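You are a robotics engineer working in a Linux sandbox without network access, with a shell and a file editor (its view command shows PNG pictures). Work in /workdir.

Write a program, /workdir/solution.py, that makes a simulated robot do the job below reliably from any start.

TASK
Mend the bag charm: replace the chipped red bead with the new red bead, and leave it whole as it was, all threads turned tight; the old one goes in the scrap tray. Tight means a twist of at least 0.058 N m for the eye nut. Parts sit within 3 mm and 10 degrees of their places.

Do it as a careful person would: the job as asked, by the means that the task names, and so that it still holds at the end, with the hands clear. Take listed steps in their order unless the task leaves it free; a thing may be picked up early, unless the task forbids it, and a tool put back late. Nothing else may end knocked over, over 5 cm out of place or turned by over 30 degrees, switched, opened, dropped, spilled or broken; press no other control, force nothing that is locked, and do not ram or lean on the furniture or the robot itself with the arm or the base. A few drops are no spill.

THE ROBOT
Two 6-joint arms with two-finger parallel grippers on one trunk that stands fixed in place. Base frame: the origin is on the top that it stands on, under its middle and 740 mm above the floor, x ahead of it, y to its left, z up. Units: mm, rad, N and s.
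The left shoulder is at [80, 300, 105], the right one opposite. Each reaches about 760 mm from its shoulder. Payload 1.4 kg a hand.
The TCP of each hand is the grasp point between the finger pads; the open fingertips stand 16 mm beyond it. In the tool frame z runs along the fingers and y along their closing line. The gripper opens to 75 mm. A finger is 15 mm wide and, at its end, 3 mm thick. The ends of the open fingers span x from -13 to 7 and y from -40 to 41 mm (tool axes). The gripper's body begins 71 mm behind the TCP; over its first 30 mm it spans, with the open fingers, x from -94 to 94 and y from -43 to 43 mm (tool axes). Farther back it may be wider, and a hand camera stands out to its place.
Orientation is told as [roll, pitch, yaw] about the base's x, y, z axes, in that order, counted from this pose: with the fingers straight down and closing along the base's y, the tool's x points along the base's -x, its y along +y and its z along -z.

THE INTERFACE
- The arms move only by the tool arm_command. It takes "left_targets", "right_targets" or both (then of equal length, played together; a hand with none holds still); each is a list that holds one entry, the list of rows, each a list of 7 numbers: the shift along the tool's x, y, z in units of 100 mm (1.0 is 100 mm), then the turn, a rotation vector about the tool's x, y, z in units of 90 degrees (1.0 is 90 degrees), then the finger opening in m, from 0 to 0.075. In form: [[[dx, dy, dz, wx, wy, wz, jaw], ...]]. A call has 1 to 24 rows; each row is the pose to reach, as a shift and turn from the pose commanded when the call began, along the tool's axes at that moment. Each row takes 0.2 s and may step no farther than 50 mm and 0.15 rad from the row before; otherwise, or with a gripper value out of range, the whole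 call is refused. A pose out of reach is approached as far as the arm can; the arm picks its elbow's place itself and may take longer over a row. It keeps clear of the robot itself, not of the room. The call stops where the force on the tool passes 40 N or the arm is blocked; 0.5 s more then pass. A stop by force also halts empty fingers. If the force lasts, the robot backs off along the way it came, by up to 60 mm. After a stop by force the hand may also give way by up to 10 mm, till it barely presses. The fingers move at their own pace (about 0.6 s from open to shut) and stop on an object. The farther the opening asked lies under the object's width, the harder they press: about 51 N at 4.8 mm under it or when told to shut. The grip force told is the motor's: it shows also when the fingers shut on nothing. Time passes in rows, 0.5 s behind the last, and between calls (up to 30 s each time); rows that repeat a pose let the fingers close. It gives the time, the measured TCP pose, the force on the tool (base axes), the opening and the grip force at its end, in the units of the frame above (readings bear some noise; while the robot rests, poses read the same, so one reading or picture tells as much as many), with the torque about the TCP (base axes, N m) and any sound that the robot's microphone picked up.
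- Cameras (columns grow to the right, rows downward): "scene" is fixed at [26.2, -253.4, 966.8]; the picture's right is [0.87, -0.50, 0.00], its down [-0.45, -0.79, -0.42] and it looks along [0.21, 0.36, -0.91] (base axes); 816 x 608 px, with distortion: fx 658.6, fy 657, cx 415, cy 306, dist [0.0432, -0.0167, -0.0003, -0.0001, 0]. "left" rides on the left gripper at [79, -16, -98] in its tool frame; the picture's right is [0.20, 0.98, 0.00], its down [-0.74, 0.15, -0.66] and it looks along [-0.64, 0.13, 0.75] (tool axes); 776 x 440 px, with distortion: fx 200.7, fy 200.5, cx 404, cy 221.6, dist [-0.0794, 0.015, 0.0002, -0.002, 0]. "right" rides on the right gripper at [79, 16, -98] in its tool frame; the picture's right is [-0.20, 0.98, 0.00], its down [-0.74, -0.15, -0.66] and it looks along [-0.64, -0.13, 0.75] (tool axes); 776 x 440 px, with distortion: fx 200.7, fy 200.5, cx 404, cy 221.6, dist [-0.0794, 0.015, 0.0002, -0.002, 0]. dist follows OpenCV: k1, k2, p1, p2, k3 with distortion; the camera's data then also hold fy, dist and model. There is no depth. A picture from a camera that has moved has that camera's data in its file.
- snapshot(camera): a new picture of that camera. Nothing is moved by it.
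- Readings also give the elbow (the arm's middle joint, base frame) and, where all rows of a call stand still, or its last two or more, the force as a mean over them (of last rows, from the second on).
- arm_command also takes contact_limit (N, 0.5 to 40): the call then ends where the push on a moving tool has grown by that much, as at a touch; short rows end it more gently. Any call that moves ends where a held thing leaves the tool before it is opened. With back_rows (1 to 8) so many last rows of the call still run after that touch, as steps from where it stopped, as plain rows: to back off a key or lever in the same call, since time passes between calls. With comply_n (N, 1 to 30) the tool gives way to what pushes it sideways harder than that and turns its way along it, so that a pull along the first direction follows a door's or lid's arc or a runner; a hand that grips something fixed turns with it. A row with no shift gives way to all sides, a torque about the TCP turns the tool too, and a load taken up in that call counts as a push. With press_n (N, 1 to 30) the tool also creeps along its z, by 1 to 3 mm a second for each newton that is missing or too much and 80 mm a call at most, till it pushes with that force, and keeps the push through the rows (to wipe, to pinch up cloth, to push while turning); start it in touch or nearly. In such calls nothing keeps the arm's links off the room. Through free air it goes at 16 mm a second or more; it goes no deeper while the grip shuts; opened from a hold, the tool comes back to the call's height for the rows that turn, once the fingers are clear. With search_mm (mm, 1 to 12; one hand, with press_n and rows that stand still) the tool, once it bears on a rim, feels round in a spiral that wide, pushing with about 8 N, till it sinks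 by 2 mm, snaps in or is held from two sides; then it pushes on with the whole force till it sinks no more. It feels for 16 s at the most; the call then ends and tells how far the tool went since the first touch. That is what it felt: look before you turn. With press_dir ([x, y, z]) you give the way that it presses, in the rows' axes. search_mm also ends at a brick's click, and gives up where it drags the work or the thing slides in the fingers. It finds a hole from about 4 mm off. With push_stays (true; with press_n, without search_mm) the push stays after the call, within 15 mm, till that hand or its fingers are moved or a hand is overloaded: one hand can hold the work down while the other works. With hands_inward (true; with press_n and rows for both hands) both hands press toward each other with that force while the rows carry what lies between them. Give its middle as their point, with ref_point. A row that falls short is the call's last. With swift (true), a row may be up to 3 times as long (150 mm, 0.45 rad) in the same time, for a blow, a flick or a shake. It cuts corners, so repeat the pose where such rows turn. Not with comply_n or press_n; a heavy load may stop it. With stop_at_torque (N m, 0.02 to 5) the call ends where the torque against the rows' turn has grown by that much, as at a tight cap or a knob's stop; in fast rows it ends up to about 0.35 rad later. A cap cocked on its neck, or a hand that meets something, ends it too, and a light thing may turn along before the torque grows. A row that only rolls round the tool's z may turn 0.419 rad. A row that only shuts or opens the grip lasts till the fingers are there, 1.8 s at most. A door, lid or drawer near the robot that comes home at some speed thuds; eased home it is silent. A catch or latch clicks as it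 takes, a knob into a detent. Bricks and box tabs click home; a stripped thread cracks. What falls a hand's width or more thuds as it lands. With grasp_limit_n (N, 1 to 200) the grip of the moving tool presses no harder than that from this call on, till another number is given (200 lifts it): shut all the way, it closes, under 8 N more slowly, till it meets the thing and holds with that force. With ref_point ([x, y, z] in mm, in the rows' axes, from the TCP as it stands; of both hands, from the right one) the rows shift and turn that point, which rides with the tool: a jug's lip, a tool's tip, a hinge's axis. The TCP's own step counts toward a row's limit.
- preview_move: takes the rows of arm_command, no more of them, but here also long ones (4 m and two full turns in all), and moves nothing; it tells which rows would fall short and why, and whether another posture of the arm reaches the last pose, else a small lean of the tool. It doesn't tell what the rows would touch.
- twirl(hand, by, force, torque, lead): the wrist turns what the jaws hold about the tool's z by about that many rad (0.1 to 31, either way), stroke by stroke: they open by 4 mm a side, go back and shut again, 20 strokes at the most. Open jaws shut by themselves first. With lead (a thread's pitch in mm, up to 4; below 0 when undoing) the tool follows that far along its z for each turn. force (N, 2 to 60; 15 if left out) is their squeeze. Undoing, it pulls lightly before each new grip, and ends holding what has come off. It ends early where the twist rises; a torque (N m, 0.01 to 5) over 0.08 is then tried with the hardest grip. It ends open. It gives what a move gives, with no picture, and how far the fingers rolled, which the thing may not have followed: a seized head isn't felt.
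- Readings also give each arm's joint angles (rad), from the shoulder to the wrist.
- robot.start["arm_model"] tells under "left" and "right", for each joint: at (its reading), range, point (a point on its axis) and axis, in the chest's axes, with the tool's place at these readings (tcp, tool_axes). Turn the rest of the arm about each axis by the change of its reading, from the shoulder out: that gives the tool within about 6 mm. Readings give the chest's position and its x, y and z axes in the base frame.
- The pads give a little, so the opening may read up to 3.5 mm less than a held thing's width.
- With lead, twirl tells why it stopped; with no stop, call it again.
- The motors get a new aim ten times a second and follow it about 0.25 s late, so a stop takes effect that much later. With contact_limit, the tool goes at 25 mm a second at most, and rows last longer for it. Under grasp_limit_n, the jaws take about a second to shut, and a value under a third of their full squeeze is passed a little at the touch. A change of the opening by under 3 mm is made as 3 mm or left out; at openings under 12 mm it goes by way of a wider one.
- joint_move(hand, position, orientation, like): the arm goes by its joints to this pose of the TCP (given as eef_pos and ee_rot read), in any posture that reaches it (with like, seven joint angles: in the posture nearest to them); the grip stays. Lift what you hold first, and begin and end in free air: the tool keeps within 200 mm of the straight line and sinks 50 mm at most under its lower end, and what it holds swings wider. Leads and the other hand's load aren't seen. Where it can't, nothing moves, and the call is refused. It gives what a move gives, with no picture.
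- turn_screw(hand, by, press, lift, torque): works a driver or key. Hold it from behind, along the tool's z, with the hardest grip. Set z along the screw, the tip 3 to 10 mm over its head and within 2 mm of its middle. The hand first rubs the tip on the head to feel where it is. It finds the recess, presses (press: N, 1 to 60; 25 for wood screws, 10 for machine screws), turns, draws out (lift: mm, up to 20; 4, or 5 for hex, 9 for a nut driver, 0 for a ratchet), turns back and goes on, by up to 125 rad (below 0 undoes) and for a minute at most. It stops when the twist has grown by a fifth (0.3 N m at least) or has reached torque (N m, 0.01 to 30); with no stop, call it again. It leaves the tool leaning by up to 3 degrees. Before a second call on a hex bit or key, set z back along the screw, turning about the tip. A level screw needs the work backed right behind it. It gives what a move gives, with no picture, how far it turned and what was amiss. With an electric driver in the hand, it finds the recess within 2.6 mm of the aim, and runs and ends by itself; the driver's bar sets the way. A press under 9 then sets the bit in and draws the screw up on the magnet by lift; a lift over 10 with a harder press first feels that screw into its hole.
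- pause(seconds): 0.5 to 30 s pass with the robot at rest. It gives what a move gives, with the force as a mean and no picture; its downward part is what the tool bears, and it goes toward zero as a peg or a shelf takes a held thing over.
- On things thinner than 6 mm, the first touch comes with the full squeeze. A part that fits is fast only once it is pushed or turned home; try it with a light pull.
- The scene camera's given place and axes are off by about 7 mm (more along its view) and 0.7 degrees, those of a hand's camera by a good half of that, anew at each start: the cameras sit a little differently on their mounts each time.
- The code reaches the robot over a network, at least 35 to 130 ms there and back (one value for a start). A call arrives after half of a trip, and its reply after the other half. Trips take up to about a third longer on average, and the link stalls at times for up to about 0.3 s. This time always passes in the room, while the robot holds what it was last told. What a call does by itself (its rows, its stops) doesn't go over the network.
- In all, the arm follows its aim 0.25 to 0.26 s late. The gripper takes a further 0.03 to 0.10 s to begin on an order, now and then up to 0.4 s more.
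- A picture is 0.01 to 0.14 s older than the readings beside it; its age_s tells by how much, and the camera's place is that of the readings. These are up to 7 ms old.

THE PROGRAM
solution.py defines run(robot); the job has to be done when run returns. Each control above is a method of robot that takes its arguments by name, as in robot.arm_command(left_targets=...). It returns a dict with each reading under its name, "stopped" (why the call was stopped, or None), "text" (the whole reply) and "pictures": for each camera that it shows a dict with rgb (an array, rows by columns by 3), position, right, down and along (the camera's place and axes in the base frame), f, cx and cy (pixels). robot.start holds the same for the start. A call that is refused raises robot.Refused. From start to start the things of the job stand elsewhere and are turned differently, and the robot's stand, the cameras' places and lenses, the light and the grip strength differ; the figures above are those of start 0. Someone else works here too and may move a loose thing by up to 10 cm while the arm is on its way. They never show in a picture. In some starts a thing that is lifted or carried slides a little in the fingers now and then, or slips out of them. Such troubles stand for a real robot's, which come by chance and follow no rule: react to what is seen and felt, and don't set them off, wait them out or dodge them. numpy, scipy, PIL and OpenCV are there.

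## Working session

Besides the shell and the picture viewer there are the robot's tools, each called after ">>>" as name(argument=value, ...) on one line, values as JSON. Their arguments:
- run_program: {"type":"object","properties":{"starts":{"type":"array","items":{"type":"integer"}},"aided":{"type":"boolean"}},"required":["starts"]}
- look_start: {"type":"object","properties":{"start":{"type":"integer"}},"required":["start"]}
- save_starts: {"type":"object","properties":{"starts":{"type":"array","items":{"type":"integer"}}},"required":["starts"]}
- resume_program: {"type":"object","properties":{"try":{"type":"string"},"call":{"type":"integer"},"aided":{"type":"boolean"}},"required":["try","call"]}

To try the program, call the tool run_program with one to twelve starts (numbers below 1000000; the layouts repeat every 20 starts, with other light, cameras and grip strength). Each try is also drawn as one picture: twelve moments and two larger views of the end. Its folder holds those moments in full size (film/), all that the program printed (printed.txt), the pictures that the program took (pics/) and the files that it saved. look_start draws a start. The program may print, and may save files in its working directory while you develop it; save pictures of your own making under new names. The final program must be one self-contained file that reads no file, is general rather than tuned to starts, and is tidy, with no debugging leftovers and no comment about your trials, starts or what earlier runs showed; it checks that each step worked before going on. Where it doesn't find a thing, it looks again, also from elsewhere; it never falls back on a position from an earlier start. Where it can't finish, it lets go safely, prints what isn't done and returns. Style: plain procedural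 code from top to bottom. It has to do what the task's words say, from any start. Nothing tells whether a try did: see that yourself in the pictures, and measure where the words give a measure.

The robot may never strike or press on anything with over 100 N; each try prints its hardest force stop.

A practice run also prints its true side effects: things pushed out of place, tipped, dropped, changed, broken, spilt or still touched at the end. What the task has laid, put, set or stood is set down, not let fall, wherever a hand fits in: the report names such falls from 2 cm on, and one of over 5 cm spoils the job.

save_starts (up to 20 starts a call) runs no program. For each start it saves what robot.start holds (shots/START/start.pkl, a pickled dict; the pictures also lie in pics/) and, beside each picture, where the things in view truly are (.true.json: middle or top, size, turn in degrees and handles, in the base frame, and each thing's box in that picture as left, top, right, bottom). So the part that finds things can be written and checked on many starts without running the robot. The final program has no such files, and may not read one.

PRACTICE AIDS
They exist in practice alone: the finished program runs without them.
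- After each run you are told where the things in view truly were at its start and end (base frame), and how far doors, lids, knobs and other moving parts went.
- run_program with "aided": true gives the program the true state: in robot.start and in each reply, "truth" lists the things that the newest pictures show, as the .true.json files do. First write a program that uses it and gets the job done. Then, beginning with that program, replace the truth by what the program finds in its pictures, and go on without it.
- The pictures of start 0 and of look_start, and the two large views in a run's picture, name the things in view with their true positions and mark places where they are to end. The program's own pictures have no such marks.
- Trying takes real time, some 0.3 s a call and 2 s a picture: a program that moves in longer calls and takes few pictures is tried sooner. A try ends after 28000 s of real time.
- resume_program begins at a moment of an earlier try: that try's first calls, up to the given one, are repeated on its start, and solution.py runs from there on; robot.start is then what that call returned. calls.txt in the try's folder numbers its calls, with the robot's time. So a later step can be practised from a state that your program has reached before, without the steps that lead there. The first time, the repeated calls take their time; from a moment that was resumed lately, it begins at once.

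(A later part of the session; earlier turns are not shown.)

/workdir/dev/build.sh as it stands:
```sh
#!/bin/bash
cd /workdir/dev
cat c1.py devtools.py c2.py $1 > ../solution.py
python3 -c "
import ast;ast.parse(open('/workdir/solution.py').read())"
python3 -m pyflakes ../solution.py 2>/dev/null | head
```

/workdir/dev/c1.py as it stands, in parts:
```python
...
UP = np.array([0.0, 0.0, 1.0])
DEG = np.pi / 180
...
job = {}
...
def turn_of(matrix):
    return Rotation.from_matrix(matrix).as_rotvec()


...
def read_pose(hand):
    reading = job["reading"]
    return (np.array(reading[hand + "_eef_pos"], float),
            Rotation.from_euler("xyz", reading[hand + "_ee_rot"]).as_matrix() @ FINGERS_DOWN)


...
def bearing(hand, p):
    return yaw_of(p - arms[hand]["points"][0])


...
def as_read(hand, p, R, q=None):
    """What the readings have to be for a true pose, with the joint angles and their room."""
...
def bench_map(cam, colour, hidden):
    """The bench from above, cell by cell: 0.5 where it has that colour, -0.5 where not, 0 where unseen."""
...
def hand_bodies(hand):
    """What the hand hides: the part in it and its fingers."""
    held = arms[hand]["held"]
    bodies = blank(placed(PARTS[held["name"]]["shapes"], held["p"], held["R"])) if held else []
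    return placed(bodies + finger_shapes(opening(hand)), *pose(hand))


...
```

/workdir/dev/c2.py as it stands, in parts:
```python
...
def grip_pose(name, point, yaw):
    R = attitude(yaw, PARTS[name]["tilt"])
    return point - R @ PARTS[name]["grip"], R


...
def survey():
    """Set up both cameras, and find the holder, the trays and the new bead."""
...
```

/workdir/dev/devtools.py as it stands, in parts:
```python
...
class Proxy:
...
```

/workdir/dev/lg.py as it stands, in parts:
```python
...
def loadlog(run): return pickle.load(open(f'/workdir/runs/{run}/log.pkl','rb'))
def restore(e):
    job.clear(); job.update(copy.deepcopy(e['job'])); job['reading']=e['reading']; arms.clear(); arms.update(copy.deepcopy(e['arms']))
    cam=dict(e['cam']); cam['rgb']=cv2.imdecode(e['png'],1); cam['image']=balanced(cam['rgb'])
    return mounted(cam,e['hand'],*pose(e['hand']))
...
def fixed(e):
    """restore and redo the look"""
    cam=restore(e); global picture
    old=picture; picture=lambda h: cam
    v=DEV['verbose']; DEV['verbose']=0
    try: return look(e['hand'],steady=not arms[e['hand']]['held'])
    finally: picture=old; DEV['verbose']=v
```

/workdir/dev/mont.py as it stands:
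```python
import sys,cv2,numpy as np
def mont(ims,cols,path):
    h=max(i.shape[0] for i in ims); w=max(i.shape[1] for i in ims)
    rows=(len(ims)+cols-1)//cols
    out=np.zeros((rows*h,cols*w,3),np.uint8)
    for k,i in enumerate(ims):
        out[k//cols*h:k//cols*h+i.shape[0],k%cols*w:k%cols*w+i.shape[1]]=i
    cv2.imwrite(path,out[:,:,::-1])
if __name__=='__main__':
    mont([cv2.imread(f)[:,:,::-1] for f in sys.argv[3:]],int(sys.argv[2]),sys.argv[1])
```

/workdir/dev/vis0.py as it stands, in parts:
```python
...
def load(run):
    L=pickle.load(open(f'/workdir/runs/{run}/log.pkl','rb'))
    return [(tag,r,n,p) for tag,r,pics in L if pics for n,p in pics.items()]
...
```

```bash
cd /workdir/runs; for s in 25 27 29; do echo "=== $s"; grep -v "FIT\|shut eye\|turned\|NUT\|RECT\|LIFTED\|RISE\|HELD\|CHECKPOINT" 020_start$s/say.txt | cut -c1-170; done
```

```text
=== 25
[   2.0 c3] TRAY sorting tray [ 36. 192.   0.] -2 True
[   4.6 c6] TRAY scrap tray [  21. -252.    0.] -2 True
[   4.6 c6] LOOSE new bead [  41.42 -138.22   13.75] 0.7
[ 180.7 c106] TRAY sorting tray [ 36. 198.   0.] -2 True
[ 187.6 c114] TOUCH [43.79 40.87 39.71 37.47 36.57 36.67 36.47] [-0.2, 1.0, 7.2]
[ 188.4 c115] PUT eye nut [ 34.92 134.21  25.72]
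[ 190.7 c118] LOOSE eye nut [ 33.8  134.55  25.61] 0.76
[ 196.9 c125] shut cream bead l p [ -2.    2.6 138.1] yaw -36.3 tilt 20.0 F [-0.7, -0.6, 0.6] T [-0.01, 0.06, 0.01] w 19.4 59.2 
[ 205.5 c136] TRAY sorting tray [ 36. 201.   0.] -2 True
[ 213.3 c145] TOUCH [29.62 27.83 25.06 23.78 21.02 20.46 20.35 20.35] [-1.8, 0.3, 6.6]
[ 214.1 c146] PUT cream bead [ 75.08 173.31   9.69]
[ 216.4 c149] LOOSE cream bead [ 74.9  173.49   9.57] 0.76
[ 223.0 c156] shut spacer l p [ -1.7   1.6 128.1] yaw -36.2 tilt 20.3 F [-0.2, -0.2, 1.1] T [0.02, 0.02, 0.05] w 16.4 58.9 
[ 231.3 c167] TRAY sorting tray [ 36. 195.   0.] -2 True
[ 238.1 c175] TOUCH [27.06 24.83 23.21 20.85 20.81 20.7  20.53] [0.2, -0.5, 5.0]
[ 238.9 c176] PUT spacer [ 30.01 190.35   7.38]
[ 241.2 c179] LOOSE spacer [ 29.11 191.45   7.43] 0.87
[ 255.7 c191] shut chipped bead r p [ -0.1  -4.6 108.9] yaw 67.6 tilt 28.0 F [-0.2, 0.3, 0.1] T [0.0, 0.0, 0.05] w 24.6 59.1 
[ 268.6 c208] TRAY scrap tray [  15. -255.    0.] -2 True
[ 275.4 c216] TOUCH [32.44 29.94 26.65 24.63 24.34 24.24 24.17] [-0.5, -0.3, 5.0]
[ 276.2 c217] PUT chipped bead [  14.7  -255.18   14.52]
[ 278.5 c220] NOT SEEN
[ 281.0 c222] LOOSE new bead [  40.83 -137.34   14.28] 0.82
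[ 282.9 c224] LOOSE new bead [  41.16 -136.93   14.92] 0.64
[ 286.4 c228] shut new bead r p [  41.7 -142.    25. ] yaw -265.2 tilt 27.9 F [0.1, -0.1, 0.2] T [0.03, -0.01, 0.01] w 23.7 58.7 
[ 294.6 c237] PUSH new bead (0, 0) [0.32 0.05 1.02] [ 0.87  0.32 -2.48] [0.3, 2.2, 1.3]
[ 297.6 c238] SEAT [ 1.22  2.14 -0.84] [-2.8, -5.3, -2.3]
[ 300.8 c241] THREADED 0.9478260869565217 [-0.38 -0.02  0.09]
[ 309.1 c245] LOOSE spacer [ 28.85 192.15   7.64] 0.82
[ 310.9 c247] LOOSE spacer [ 28.57 191.74   7.91] 0.89
[ 313.2 c249] shut spacer l p [ 27.8 192.1  20.8] yaw -26.4 tilt 20.0 F [-1.0, 0.1, 1.4] T [0.01, -0.02, -0.02] w 16.4 59.3 
[ 325.4 c264] PUSH spacer (0, 0) [-0.34 -0.41  4.02] [ 0.06  0.03 -7.11] [1.0, -0.9, 0.3]
[ 327.1 c265] SEAT [ 0.03 -0.52  0.11] [3.1, -2.4, 1.8]
[ 329.9 c268] THREADED 0.5492957746478874 [ 0.11  0.12 -0.36]
[ 332.9 c270] LOOSE cream bead [ 73.98 172.7    9.34] 0.75
[ 334.7 c272] LOOSE cream bead [  57.8  -101.95   12.03] 0.59
[ 342.6 c278] LOOSE cream bead [ 74.48 322.54   2.24] 0.56
[ 347.7 c280] LOOSE cream bead [ 71.13 176.42  11.38] 0.76
[ 350.3 c282] LOOSE cream bead [ 72.27 172.29  11.32] 0.86
[ 352.1 c284] LOOSE cream bead [ 72.79 172.39  11.16] 0.75
[ 354.0 c286] shut cream bead l p [ 69.5 173.5  22.2] yaw -31.3 tilt 19.7 F [-0.6, -0.2, 1.4] T [-0.03, -0.03, -0.04] w 19.4 58.8 
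[ 362.2 c295] PUSH cream bead (0, 0) [-0.74  0.03  2.07] [ 1.44  0.31 -2.51] [0.4, -0.9, 0.1]
[ 363.8 c296] SEAT [0.43 0.15 0.08] [0.6, -0.2, 0.7]
[ 366.0 c299] THREADED 0.8235294117647058 [ 0.39  0.51 -0.14]
[ 368.6 c301] LOOSE eye nut [ 33.   133.92  25.57] 0.78
[ 370.3 c303] LOOSE eye nut [ 32.51 133.83  25.92] 0.81
[ 381.8 c316] PUSH eye nut (0, 0) [0.51 0.07 3.77] [ 0.3  -0.21 -4.62] [0.8, 0.0, 0.9]
[ 390.0 c321] TWIST 0.049 None
[ 409.6 c331] TWIST 0.035 None
[ 428.4 c341] TWIST 0.071 None
[ 447.2 c352] TWIST 0.012 None
[ 466.0 c361] TWIST 0.016 None
[ 485.4 c371] TWIST 0.011 None
[ 503.8 c380] TWIST 0.044 None
[ 525.2 c392] TWIST 0.017 None
[ 546.1 c404] TWIST 0.015 None
[ 564.1 c413] TWIST 0.032 None
[ 583.5 c423] TWIST 0.038 None
[ 602.3 c432] TWIST 0.029 None
[ 614.8 c437] TEXT ['stopped in row 11 (left hand): the torque grew by the amount asked; the commanded pose is now the measured one'] stopped in row 11 (left hand): the t
[ 622.1 c444] TWIST 0.105 [0.05 0.04 0.07 0.01 0.02 0.01 0.04 0.02 0.01 0.03 0.04 0.03]
[ 629.5 c451] TWIST 0.118 [0.05 0.04 0.07 0.01 0.02 0.01 0.04 0.02 0.01 0.03 0.04 0.03]
[ 636.9 c458] TWIST 0.115 [0.05 0.04 0.07 0.01 0.02 0.01 0.04 0.02 0.01 0.03 0.04 0.03]
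[ 644.3 c465] TWIST 0.109 [0.05 0.04 0.07 0.01 0.02 0.01 0.04 0.02 0.01 0.03 0.04 0.03]
[ 651.6 c472] TWIST 0.15 [0.05 0.04 0.07 0.01 0.02 0.01 0.04 0.02 0.01 0.03 0.04 0.03]
[ 655.9 c476] TWIST 0.101 stopped in row 11 (left hand): the torque grew by the amount asked; the commanded pose is now the measured one
[ 661.4 c483] TEXT ['stopped in row 2 (left hand): the torque grew by the amount asked; the commanded pose is now the measured one'] stopped in row 2 (left hand): the tor
[ 668.7 c490] TWIST 0.175 [0.05 0.04 0.07 0.01 0.02 0.01 0.04 0.02 0.01 0.03 0.04 0.03 0.1 ]
[ 673.1 c494] TWIST 0.11 stopped in row 2 (left hand): the torque grew by the amount asked; the commanded pose is now the measured one
[ 680.6 c499] TEXT ['stopped in row 2 (left hand): the torque grew by the amount asked; the commanded pose is now the measured one'] stopped in row 2 (left hand): the tor
[ 687.9 c506] TWIST 0.227 [0.05 0.04 0.07 0.01 0.02 0.01 0.04 0.02 0.01 0.03 0.04 0.03 0.1  0.11]
[ 692.2 c510] TWIST 0.158 stopped in row 2 (left hand): the torque grew by the amount asked; the commanded pose is now the measured one
=== 27
[   2.0 c3] TRAY sorting tray [ 36. 192.   0.] -2 True
[   4.7 c6] TRAY scrap tray [-105.  -15.    0.] 82 True
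[   4.7 c6] LOOSE new bead [  70.37 -134.71   14.98] 0.89
[ 191.5 c119] TRAY sorting tray [ 33. 195.   0.] -2 True
[ 198.7 c127] TOUCH [44.99 42.52 40.47 37.72 37.75 37.55 37.53] [0.1, 0.4, 5.0]
[ 199.4 c128] PUT eye nut [ 30.99 129.46  26.58]
[ 201.8 c131] LOOSE eye nut [ 29.79 130.16  26.3 ] 0.85
[ 209.9 c140] shut cream bead l p [ -2.6   1.7 138.9] yaw -45.3 tilt 20.0 F [-0.9, 0.5, -0.1] T [0.0, 0.03, 0.0] w 19.2 57.2 
[ 218.6 c151] TRAY sorting tray [ 36. 195.   0.] -2 True
[ 225.6 c159] TOUCH [30.48 28.77 26.79 25.13 23.51 23.23 23.31] [-0.6, 0.3, 3.7]
[ 226.4 c160] PUT cream bead [ 76.35 168.56  11.63]
[ 228.7 c163] LOOSE cream bead [ 76.18 168.15  11.38] 0.89
[ 237.8 c173] shut spacer l p [ -1.3   1.4 127.4] yaw -45.3 tilt 20.1 F [0.8, -0.2, 0.1] T [0.01, 0.01, 0.0] w 16.3 56.8 
[ 246.8 c184] TRAY sorting tray [ 36. 192.   0.] -2 True
[ 253.8 c192] TOUCH [27.77 25.35 23.6  21.4  21.49 21.38 21.36] [0.8, 0.4, 4.4]
[ 254.6 c193] PUT spacer [ 37.8  205.49   9.44]
[ 256.9 c196] LOOSE spacer [ 36.17 205.38   9.3 ] 0.86
[ 269.9 c206] shut chipped bead r p [ -2.1  -4.5 110.7] yaw 66.4 tilt 28.0 F [0.5, 1.2, -0.5] T [0.01, 0.03, -0.03] w 24.6 57.0 
[ 280.8 c221] TRAY scrap tray [-108.  -21.    0.] -10 True
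[ 282.8 c222] TEXT ["right hand out of reach, approached as far as the arm can: row 5 (row 5: the arm would meet the robot's body; short by 7.0 mm and 0.0 rad)"] None
[ 285.3 c226] TOUCH [43.12 43.12 43.02 43.02] [0.8, 0.2, 0.8]
[ 286.1 c227] PUT chipped bead [-106.86  -18.49   32.09]
[ 288.4 c230] NOT SEEN
[ 291.8 c232] LOOSE new bead [  69.94 -133.94   15.31] 0.86
[ 293.7 c234] LOOSE new bead [  69.63 -133.5    15.46] 0.74
[ 295.6 c236] shut new bead r p [  70.2 -137.9   25.7] yaw 88.5 tilt 28.1 F [-0.2, -0.4, 0.0] T [0.01, 0.0, -0.03] w 25.3 57.2 
[ 304.2 c245] PUSH new bead (0, 0) [-0.65 -0.56  2.04] [-0.49  0.73 -5.62] [1.4, 1.9, 0.9]
[ 307.0 c246] SEAT [0.69 1.68 0.64] [3.1, 6.5, 3.2]
[ 309.8 c249] THREADED 0.9459459459459459 [-0.82  0.46  1.83]
[ 317.4 c252] LOOSE spacer [ 35.87 205.08   9.5 ] 0.87
[ 319.2 c254] LOOSE spacer [ 35.93 205.58   8.91] 0.91
[ 321.9 c257] shut spacer l p [ 34.6 206.4  21.3] yaw -34.1 tilt 20.2 F [0.1, -0.1, 0.2] T [0.02, 0.02, 0.0] w 16.0 57.4 
[ 336.0 c274] PUSH spacer (0, 0) [0.32 1.18 3.93] [ 2.74 -2.48 -0.29] [1.0, -1.5, 4.5]
[ 336.0 c275] ON TIP [ 2.5  -2.13 -0.19] [ 0.64 -0.51 -0.57]
[ 341.7 c281] PUSH spacer (0, 0) [-0.13  0.41  2.25] [-0.4  -0.17 -5.27] [2.0, -1.7, 1.0]
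[ 343.6 c282] SEAT [ 0.4  -0.58  0.31] [0.3, -2.3, 2.3]
[ 346.0 c285] THREADED 0.7948717948717948 [ 0.05  0.23 -0.26]
[ 349.0 c287] LOOSE cream bead [ 75.85 167.28  10.91] 0.89
[ 351.1 c289] LOOSE cream bead [ 75.8  167.02  11.46] 0.89
[ 354.5 c293] shut cream bead l p [ 72.8 168.7  22.8] yaw -43.4 tilt 19.9 F [1.2, 0.3, 0.4] T [0.01, -0.01, -0.01] w 19.2 56.8 
[ 363.1 c302] PUSH cream bead (0, 0) [-0.3  -0.39  2.51] [ 0.58  1.27 -5.74] [2.0, -1.4, 0.5]
[ 364.5 c303] SEAT [ 1.03 -0.09  0.39] [1.9, -1.9, 1.5]
[ 366.8 c306] THREADED 0.8723404255319149 [0.28 0.27 0.05]
[ 369.5 c308] LOOSE eye nut [ 29.03 129.29  26.15] 0.79
[ 371.2 c310] LOOSE eye nut [ 28.98 129.3   26.55] 0.83
[ 382.9 c323] PUSH eye nut (0, 0) [-0.32 -0.32  1.39] [ 4.32 -4.17  0.04] [0.1, -1.4, 4.5]
[ 382.9 c324] ON TIP [ 3.79 -3.99  0.27] [ 0.68 -0.56 -0.46]
[ 388.8 c331] PUSH eye nut (0, 0) [-0.25  0.72  3.92] [-0.31 -1.96 -4.69] [0.7, -0.4, 0.9]
[ 396.9 c336] TWIST 0.02 None
[ 417.2 c346] TWIST 0.042 None
[ 436.5 c356] TWIST 0.04 None
[ 455.4 c366] TWIST 0.022 None
[ 475.9 c377] TWIST 0.011 None
[ 497.4 c389] TWIST 0.031 None
[ 517.9 c400] TWIST -0.001 None
[ 538.8 c412] TWIST 0.033 None
[ 559.4 c424] TWIST 0.019 None
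[ 577.7 c433] TWIST 0.019 None
[ 597.4 c443] TWIST 0.026 None
[ 617.7 c454] TWIST 0.031 None
[ 631.1 c460] TEXT ['stopped in row 11 (left hand): the torque grew by the amount asked; the commanded pose is now the measured one'] stopped in row 11 (left hand): the t
[ 638.5 c467] TWIST 0.1 [ 0.02  0.04  0.04  0.02  0.01  0.03 -0.    0.03  0.02  0.02  0.03  0.03]
[ 646.0 c474] TWIST 0.096 [ 0.02  0.04  0.04  0.02  0.01  0.03 -0.    0.03  0.02  0.02  0.03  0.03]
[ 653.4 c481] TWIST 0.112 [ 0.02  0.04  0.04  0.02  0.01  0.03 -0.    0.03  0.02  0.02  0.03  0.03]
[ 660.9 c488] TWIST 0.115 [ 0.02  0.04  0.04  0.02  0.01  0.03 -0.    0.03  0.02  0.02  0.03  0.03]
[ 668.3 c495] TWIST 0.132 [ 0.02  0.04  0.04  0.02  0.01  0.03 -0.    0.03  0.02  0.02  0.03  0.03]
[ 675.7 c502] TWIST 0.159 [ 0.02  0.04  0.04  0.02  0.01  0.03 -0.    0.03  0.02  0.02  0.03  0.03]
[ 680.0 c506] TWIST 0.119 stopped in row 11 (left hand): the torque grew by the amount asked; the commanded pose is now the measured one
[ 689.0 c513] TEXT ['stopped in row 2 (left hand): the torque grew by the amount asked; the commanded pose is now the measured one'] stopped in row 2 (left hand): the tor
[ 696.5 c520] TWIST 0.26 [ 0.02  0.04  0.04  0.02  0.01  0.03 -0.    0.03  0.02  0.02  0.03  0.03  0.12]
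[ 700.8 c524] TWIST 0.161 stopped in row 2 (left hand): the torque grew by the amount asked; the commanded pose is now the measured one
=== 29
[   2.0 c3] TRAY sorting tray [ 21. 198.   0.] 2 True
[   6.0 c8] TRAY scrap tray [  39. -258.    0.] 2 True
[   6.0 c8] LOOSE new bead [  85.48 -135.8    15.71] 0.88
[ 201.9 c132] TRAY sorting tray [ 21. 198.   0.] 2 True
[ 208.8 c140] TOUCH [45.54 42.66 40.49 37.93 37.13 36.54 36.37] [-1.3, 0.3, 3.7]
[ 209.5 c141] PUT eye nut [ -4.42 131.66  26.72]
[ 211.9 c144] LOOSE eye nut [ -4.75 131.78  27.02] 0.8
[ 220.1 c154] shut cream bead l p [ -2.3   2.4 140. ] yaw -56.7 tilt 20.4 F [0.5, -0.7, 0.5] T [-0.01, -0.01, 0.01] w 19.3 52.1 
[ 226.5 c163] TRAY sorting tray [ 21. 198.   0.] 2 True
[ 233.5 c171] TOUCH [32.84 29.64 28.03 26.34 24.74 24.55 24.43] [-0.3, 0.4, 5.2]
[ 234.2 c172] PUT cream bead [ 52.81 134.74  12.51]
[ 236.5 c175] LOOSE cream bead [ 53.57 134.54  11.99] 0.92
[ 243.0 c182] shut spacer l p [ -0.8   1.2 128.3] yaw -56.7 tilt 20.1 F [1.1, -0.2, 1.5] T [0.0, -0.01, 0.0] w 16.2 52.2 
[ 250.7 c193] TRAY sorting tray [ 21. 195.   0.] 2 True
[ 258.2 c202] TOUCH [30.8  28.48 27.17 25.06 23.02 22.31 22.2  22.08] [1.3, 1.1, 6.2]
[ 259.0 c203] PUT spacer [ 22.32 179.99   9.55]
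[ 261.3 c206] LOOSE spacer [ 22.85 181.45   9.47] 0.78
[ 274.9 c217] shut chipped bead r p [ -1.8  -2.6 111.8] yaw 56.8 tilt 28.3 F [-0.3, 1.1, 0.5] T [-0.04, -0.01, 0.03] w 25.4 51.7 
[ 287.6 c234] TRAY scrap tray [  42. -255.    0.] -2 True
[ 293.6 c241] TOUCH [33.16 31.05 28.95 27.87 27.76 27.63] [-2.7, -2.7, 5.8]
[ 294.4 c242] PUT chipped bead [  43.35 -252.74   16.31]
[ 296.7 c245] LOOSE chipped bead [  43.87 -253.36   17.  ] 0.68
[ 299.1 c247] LOOSE new bead [  84.38 -134.61   15.69] 0.85
[ 300.8 c249] LOOSE new bead [  84.38 -133.96   15.98] 0.75
[ 302.6 c251] shut new bead r p [  83.3 -137.7   26. ] yaw 70.4 tilt 28.1 F [0.5, 1.2, 1.2] T [-0.07, 0.03, -0.05] w 23.7 52.1 
[ 316.1 c268] PUSH new bead (0, 0) [0.47 1.34 6.21] [ 1.05  0.17 -3.68] [1.4, 0.8, 0.3]
[ 318.8 c269] SEAT [0.42 0.22 0.85] [-0.3, -0.2, 2.0]
[ 321.5 c272] THREADED 0.9396551724137931 [ 0.12 -0.3   0.33]
[ 329.1 c275] LOOSE spacer [ 22.56 181.11   9.56] 0.75
[ 330.8 c277] LOOSE spacer [ 22.38 181.7    9.51] 0.89
[ 333.4 c280] shut spacer l p [ 21.4 183.3  22.3] yaw -68.7 tilt 20.0 F [0.6, 0.2, 0.7] T [0.05, 0.01, -0.03] w 15.5 51.9 
[ 341.8 c289] PUSH spacer (0, 0) [-0.77 -0.3   2.51] [ 0.37 -0.78 -1.71] [-0.3, 0.4, 0.3]
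[ 341.8 c290] ON TIP [ 0.79 -0.76 -1.31] [ 0.55 -0.61 -0.56]
[ 345.8 c294] PUSH spacer (0, 0) [-0.46  0.05  4.1 ] [-0.28  0.19 -4.8 ] [-2.3, 4.2, -1.7]
[ 347.5 c295] SEAT [1.47 0.23 1.89] [1.5, -4.0, 4.9]
[ 350.7 c298] THREADED 0.759493670886076 [-0.25 -0.09  0.29]
[ 353.5 c300] LOOSE cream bead [ 53.63 134.34  11.51] 0.9
[ 355.4 c302] LOOSE cream bead [ 54.37 134.05  11.82] 0.88
[ 357.2 c304] shut cream bead l p [ 54.3 137.7  22.5] yaw -73.6 tilt 20.0 F [-1.6, -0.7, 0.3] T [0.0, -0.05, 0.0] w 19.3 52.3 
[ 364.9 c312] PUSH cream bead (0, 0) [-0.7   0.41  4.11] [ 1.07 -2.7  -5.47] [2.1, -2.8, 2.2]
[ 366.3 c313] SEAT [ 1.23 -1.4  -0.74] [0.9, -1.9, 3.6]
[ 368.5 c316] THREADED 0.8210526315789474 [-0.12  0.21 -0.51]
[ 371.1 c318] LOOSE eye nut [ -6.12 131.67  27.45] 0.78
[ 373.1 c320] LOOSE eye nut [ -6.34 132.    26.85] 0.79
[ 383.1 c331] PUSH eye nut (0, 0) [-0.37 -0.08  1.99] [ 0.34 -1.39 -3.73] [0.3, -0.8, 1.2]
[ 390.3 c336] TWIST 0.026 None
[ 410.2 c348] TWIST 0.035 None
[ 427.7 c358] TWIST 0.021 None
[ 445.2 c367] TWIST -0.0 None
[ 463.4 c377] TWIST 0.014 None
[ 480.9 c386] TWIST 0.029 None
[ 497.8 c395] TWIST 0.021 None
[ 516.0 c405] TWIST 0.018 None
[ 533.6 c414] TWIST 0.038 None
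[ 551.5 c424] TWIST 0.003 None
[ 569.4 c434] TWIST 0.02 None
[ 586.1 c443] TWIST 0.008 None
[ 601.6 c451] TEXT ['stopped in row 12 (left hand): the torque grew by the amount asked; the commanded pose is now the measured one'] stopped in row 12 (left hand): the t
[ 608.9 c458] TWIST 0.1 [ 0.03  0.04  0.02 -0.    0.01  0.03  0.02  0.02  0.04  0.    0.02  0.01]
[ 616.1 c465] TWIST 0.081 [ 0.03  0.04  0.02 -0.    0.01  0.03  0.02  0.02  0.04  0.    0.02  0.01]
[ 623.4 c472] TWIST 0.09 [ 0.03  0.04  0.02 -0.    0.01  0.03  0.02  0.02  0.04  0.    0.02  0.01]
[ 630.6 c479] TWIST 0.092 [ 0.03  0.04  0.02 -0.    0.01  0.03  0.02  0.02  0.04  0.    0.02  0.01]
[ 637.9 c486] TWIST 0.115 [ 0.03  0.04  0.02 -0.    0.01  0.03  0.02  0.02  0.04  0.    0.02  0.01]
[ 645.2 c493] TWIST 0.154 [ 0.03  0.04  0.02 -0.    0.01  0.03  0.02  0.02  0.04  0.    0.02  0.01]
[ 649.4 c497] TWIST 0.111 stopped in row 12 (left hand): the torque grew by the amount asked; the commanded pose is now the measured one
[ 657.6 c503] TEXT ['stopped in row 2 (left hand): the torque grew by the amount asked; the commanded pose is now the measured one'] stopped in row 2 (left hand): the tor
[ 664.9 c510] TWIST 0.261 [ 0.03  0.04  0.02 -0.    0.01  0.03  0.02  0.02  0.04  0.    0.02  0.01  0.11]
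[ 669.1 c514] TWIST 0.164 stopped in row 2 (left hand): the torque grew by the amount asked; the commanded pose is now the measured one
```

```bash
cd /workdir/runs; cat > /tmp/tw.py <<'E'
import pickle,numpy as np,sys
from scipy.spatial.transform import Rotation
np.set_printoptions(precision=3,suppress=True,linewidth=200)
for s,n0 in ((25,425),(27,447),(29,436)):
    C=pickle.load(open(f'020_start{s}/calls.pkl','rb'))
    print('==',s); line=''
    for n,name,kw,r in C:
        if n<n0 or name=='snapshot': continue
        R=Rotation.from_euler('xyz',r['left_ee_rot']).as_matrix()@np.diag([-1,1,-1.])
        tw=-np.dot(r['left_torque'],R[:,2])/np.cos(np.radians(28))
        yaw=np.degrees(np.arctan2(R[1,1],R[0,1]))-90
        if name=='arm_command':
            if line: print(line)
            line='%d cmd yaw %.1f w %.1f tw %.3f %s:'%(n,yaw,r['left_gripper_width'],tw,'S' if r['stopped'] else '')
        else: line+=' %.2f'%tw+('(%.1f)'%yaw if line.endswith(':') else '')
    print(line)
E
python3 /tmp/tw.py | grep -v "w 3[0-9]\." 
```

```text
== 25
428 cmd yaw -105.2 w 2.7 tw 0.014 : 0.02(-105.2) -0.00 0.07 0.02
437 cmd yaw -33.7 w 2.7 tw -0.063 S:
438 cmd yaw -44.9 w 2.7 tw 0.132 : 0.11(-44.9) 0.07 0.13 0.09 0.13 0.10
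445 cmd yaw -56.5 w 2.7 tw 0.145 : 0.10(-56.5) 0.11 0.14 0.10 0.12 0.13
452 cmd yaw -68.4 w 2.7 tw 0.160 : 0.14(-68.4) 0.16 0.11 0.09 0.04 0.14
459 cmd yaw -80.6 w 2.7 tw 0.195 : 0.17(-80.6) 0.10 0.10 0.06 0.11 0.12
466 cmd yaw -92.5 w 2.7 tw 0.215 : 0.17(-92.5) 0.22 0.18 0.15 0.11 0.06 0.14 0.10 0.09 0.08
482 cmd yaw -92.1 w 2.7 tw -0.037 :
483 cmd yaw -93.4 w 2.7 tw -0.082 S:
484 cmd yaw -104.5 w 2.7 tw 0.266 : 0.20(-104.3) 0.19 0.20 0.17 0.14 0.14 0.12 0.10 0.10 0.11
500 cmd yaw 23.8 w 2.9 tw 0.404 : 0.30(23.8) 0.20 0.29 0.21 0.20 0.17 0.16 0.14 0.17 0.15 0.12 0.15 0.15 0.11 0.12 0.13 0.09 0.14 0.09 0.16
== 27
449 cmd yaw 27.2 w 2.6 tw -0.014 :
450 cmd yaw -113.1 w 2.6 tw 0.042 : 0.00(-113.1) 0.03 0.04 0.06
459 cmd yaw 27.1 w 2.6 tw -0.048 :
460 cmd yaw -34.6 w 2.6 tw -0.041 S:
461 cmd yaw -45.9 w 2.6 tw 0.122 : 0.15(-45.9) 0.07 0.11 0.08 0.08 0.11
468 cmd yaw -57.8 w 2.6 tw 0.135 : 0.11(-57.8) 0.08 0.09 0.08 0.09 0.12
475 cmd yaw -69.8 w 2.6 tw 0.187 : 0.11(-69.8) 0.14 0.08 0.12 0.09 0.13
482 cmd yaw -81.6 w 2.6 tw 0.155 : 0.15(-81.6) 0.13 0.10 0.11 0.07 0.12
489 cmd yaw -93.7 w 2.9 tw 0.209 : 0.19(-93.7) 0.14 0.15 0.14 0.08 0.09
496 cmd yaw -105.9 w 2.9 tw 0.337 : 0.19(-106.0) 0.18 0.15 0.16 0.14 0.14 0.13 0.13 0.06 0.15
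512 cmd yaw 27.1 w 2.9 tw 0.152 :
513 cmd yaw 26.4 w 2.6 tw -0.036 S:
514 cmd yaw 16.6 w 2.9 tw 0.408 : 0.32(16.5) 0.33 0.23 0.26 0.21 0.21 0.21 0.17 0.13 0.13 0.17 0.16 0.15 0.14 0.13 0.12 0.15 0.12 0.20 0.15
== 29
438 cmd yaw 10.7 w 2.7 tw -0.036 :
439 cmd yaw -129.1 w 2.7 tw 0.008 : 0.01(-129.0) 0.01 0.00 0.02
450 cmd yaw 10.7 w 2.7 tw 0.030 :
451 cmd yaw -58.6 w 2.7 tw -0.027 S:
452 cmd yaw -69.9 w 2.7 tw 0.142 : 0.11(-69.8) 0.11 0.09 0.09 0.08 0.11
459 cmd yaw -81.8 w 2.7 tw 0.157 : 0.05(-81.8) 0.08 0.08 0.09 0.11 0.07
466 cmd yaw -93.3 w 2.7 tw 0.176 : 0.12(-93.3) 0.11 0.11 0.05 0.07 0.08
473 cmd yaw -105.6 w 2.7 tw 0.212 : 0.10(-105.6) 0.07 0.11 0.06 0.09 0.13
480 cmd yaw -117.4 w 2.7 tw 0.202 : 0.11(-117.4) 0.11 0.13 0.11 0.13 0.11
487 cmd yaw -129.3 w 2.7 tw 0.233 : 0.17(-129.3) 0.17 0.19 0.12 0.11 0.16 0.12 0.09 0.12 0.12
502 cmd yaw 11.1 w 2.7 tw 0.096 :
503 cmd yaw 10.6 w 2.7 tw 0.020 S:
504 cmd yaw 0.6 w 2.9 tw 0.398 : 0.30(0.7) 0.26 0.30 0.23 0.29 0.19 0.14 0.20 0.17 0.13 0.13 0.13 0.16 0.16 0.12 0.10 0.10 0.10 0.10 0.07
```

```bash
cd /workdir/dev; cat > x_prev.py <<'E'


def run(robot):
    robot = Proxy(robot)
    job.update(robot=robot, reading=robot.start, trays={}, loose={}, threaded=["chipped bead", "spacer", "cream bead", "eye nut"])
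    survey()
    hand = "right"
    point = job["trays"]["scrap tray"][0] + 15 * UP
    print(point, bearing(hand, point) / DEG)
    p0, R0 = read_pose(hand)
    for yaw in np.arange(20, 150, 16):
        rows = []
        for z in (80, -5):
            p, R, q, room = as_read(hand, *grip_pose("new bead", point + z * UP, yaw * DEG))
            rows.append([*(R0.T @ (p - p0) / 100), *(turn_of(R0.T @ R) / (np.pi / 2)), 0.04])
        r = robot.preview_move(right_targets=[np.array(rows).tolist()])
        print(yaw, round(room / DEG), {k: v for k, v in r.items()} if yaw == 20 else r["text"])
E
./build.sh x_prev.py
```

```text
(no output)
```

>>> run_program(starts=[27])

```text
start 27: the program ran to its end; ended at 6 s after 15 calls; force stops 0; side effects: none; picture: runs/021_start27/film.png
truly, at the start (base frame, mm): wooden bead middle [255.0, 100.0, 50.0], turned -90.0 degrees; turquoise bead middle [255.0, 100.0, 69.0], turned -90.0 degrees; brass spacer bead middle [255.0, 100.0, 83.0], turned -90.0 degrees; red bead middle [330.0, -32.0, 16.0], turned -88.0 degrees; brass spacer bead middle [255.0, 100.0, 115.0], turned -90.0 degrees; cream bead middle [255.0, 100.0, 128.0], turned -90.0 degrees; eye nut middle [255.0, 100.0, 152.0], turned -90.0 degrees; chipped red bead middle [255.0, 100.0, 99.0], turned -90.0 degrees; charm scrap top [151.0, 65.0, 4.0], turned 173.0 degrees; bead sorting tray middle [285.0, 295.0, 5.0], turned -90.0 degrees; charm bar middle [255.0, 100.0, 80.0], turned -90.0 degrees; new bead tray middle [330.0, -32.0, 5.0], turned -88.0 degrees; leaflet middle [627.0, 100.0, 203.0], turned -90.0 degrees; scrap tray middle [151.0, 65.0, 9.0], turned 173.0 degrees
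truly, at the end (base frame, mm): wooden bead middle [255.0, 100.0, 50.0], turned -90.0 degrees; turquoise bead middle [255.0, 100.0, 69.0], turned -90.0 degrees; brass spacer bead middle [255.0, 100.0, 83.0], turned -90.0 degrees; red bead middle [330.0, -32.0, 16.0], turned -88.0 degrees; brass spacer bead middle [255.0, 100.0, 115.0], turned -90.0 degrees; cream bead middle [255.0, 100.0, 128.0], turned -90.0 degrees; eye nut middle [255.0, 100.0, 152.0], turned -90.0 degrees; chipped red bead middle [255.0, 100.0, 99.0], turned -90.0 degrees; charm scrap top [151.0, 65.0, 4.0], turned 173.0 degrees; bead sorting tray middle [285.0, 295.0, 5.0], turned -90.0 degrees; charm bar middle [255.0, 100.0, 80.0], turned -90.0 degrees; scrap tray middle [151.0, 65.0, 9.0], turned 173.0 degrees; new bead tray middle [330.0, -32.0, 5.0], turned -88.0 degrees; leaflet middle [627.0, 100.0, 203.0], turned -90.0 degrees
[136. 102.  15.] 79.2943150895277
20 47 {'stopped': None, 'text': "right hand would fall short: row 2 (row 2: the arm would meet the robot's body; short by 28.0 mm and 0.0 rad; no clear posture reaches the last pose from here; it does with the tool turned by [-0.209, -0.105, -0.122] rad about the base axes)", 'right hand would fall short': "row 2 (row 2: the arm would meet the robot's body; short by 28.0 mm and 0.0 rad; no clear posture reaches the last pose from here; it does with the tool turned by [-0.209, -0.105, -0.122] rad about the base axes)", 'pictures': {}}
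36 55 right hand would fall short: row 2 (row 2: the arm would meet the robot's body; short by 33.0 mm and 0.0 rad; no clear posture reaches the last pose from here; it does with the tool turned by [-0.175, 0.192, 0.0] rad about the base axes)
52 61 every row is in reach
68 61 every row is in reach
84 61 every row is in reach
100 60 every row is in reach
116 54 every row is in reach
132 45 every row is in reach
148 34 every row is in reach
```

```bash
cd /workdir/dev; cat > /tmp/a.py <<'E'
import sys; sys.path.insert(0,'/workdir/dev')
exec(open('/workdir/dev/lg.py').read())
class Rb: n=0
ims=[]
for run,ns in (('020_start27',(6,221)),('020_start25',(6,208))):
  for e in loadlog(run):
    if e['n'] in ns:
        cam=fixed(e) if 'holder' in e['job'] else restore(e)
        like=bench_map(cam,'grey',hand_bodies(e['hand']))
        m=cv2.resize(np.uint8((like+.5)*255)[::-1,::-1],None,fx=2.24,fy=2.75,interpolation=0)
        ims.append(cam['rgb'][::-1,::-1]); ims.append(cv2.resize(np.dstack([m]*3),(776,440)))
mont(ims,2,'/tmp/a.png')
E
python3 /tmp/a.py
```

```text
(no output)
```

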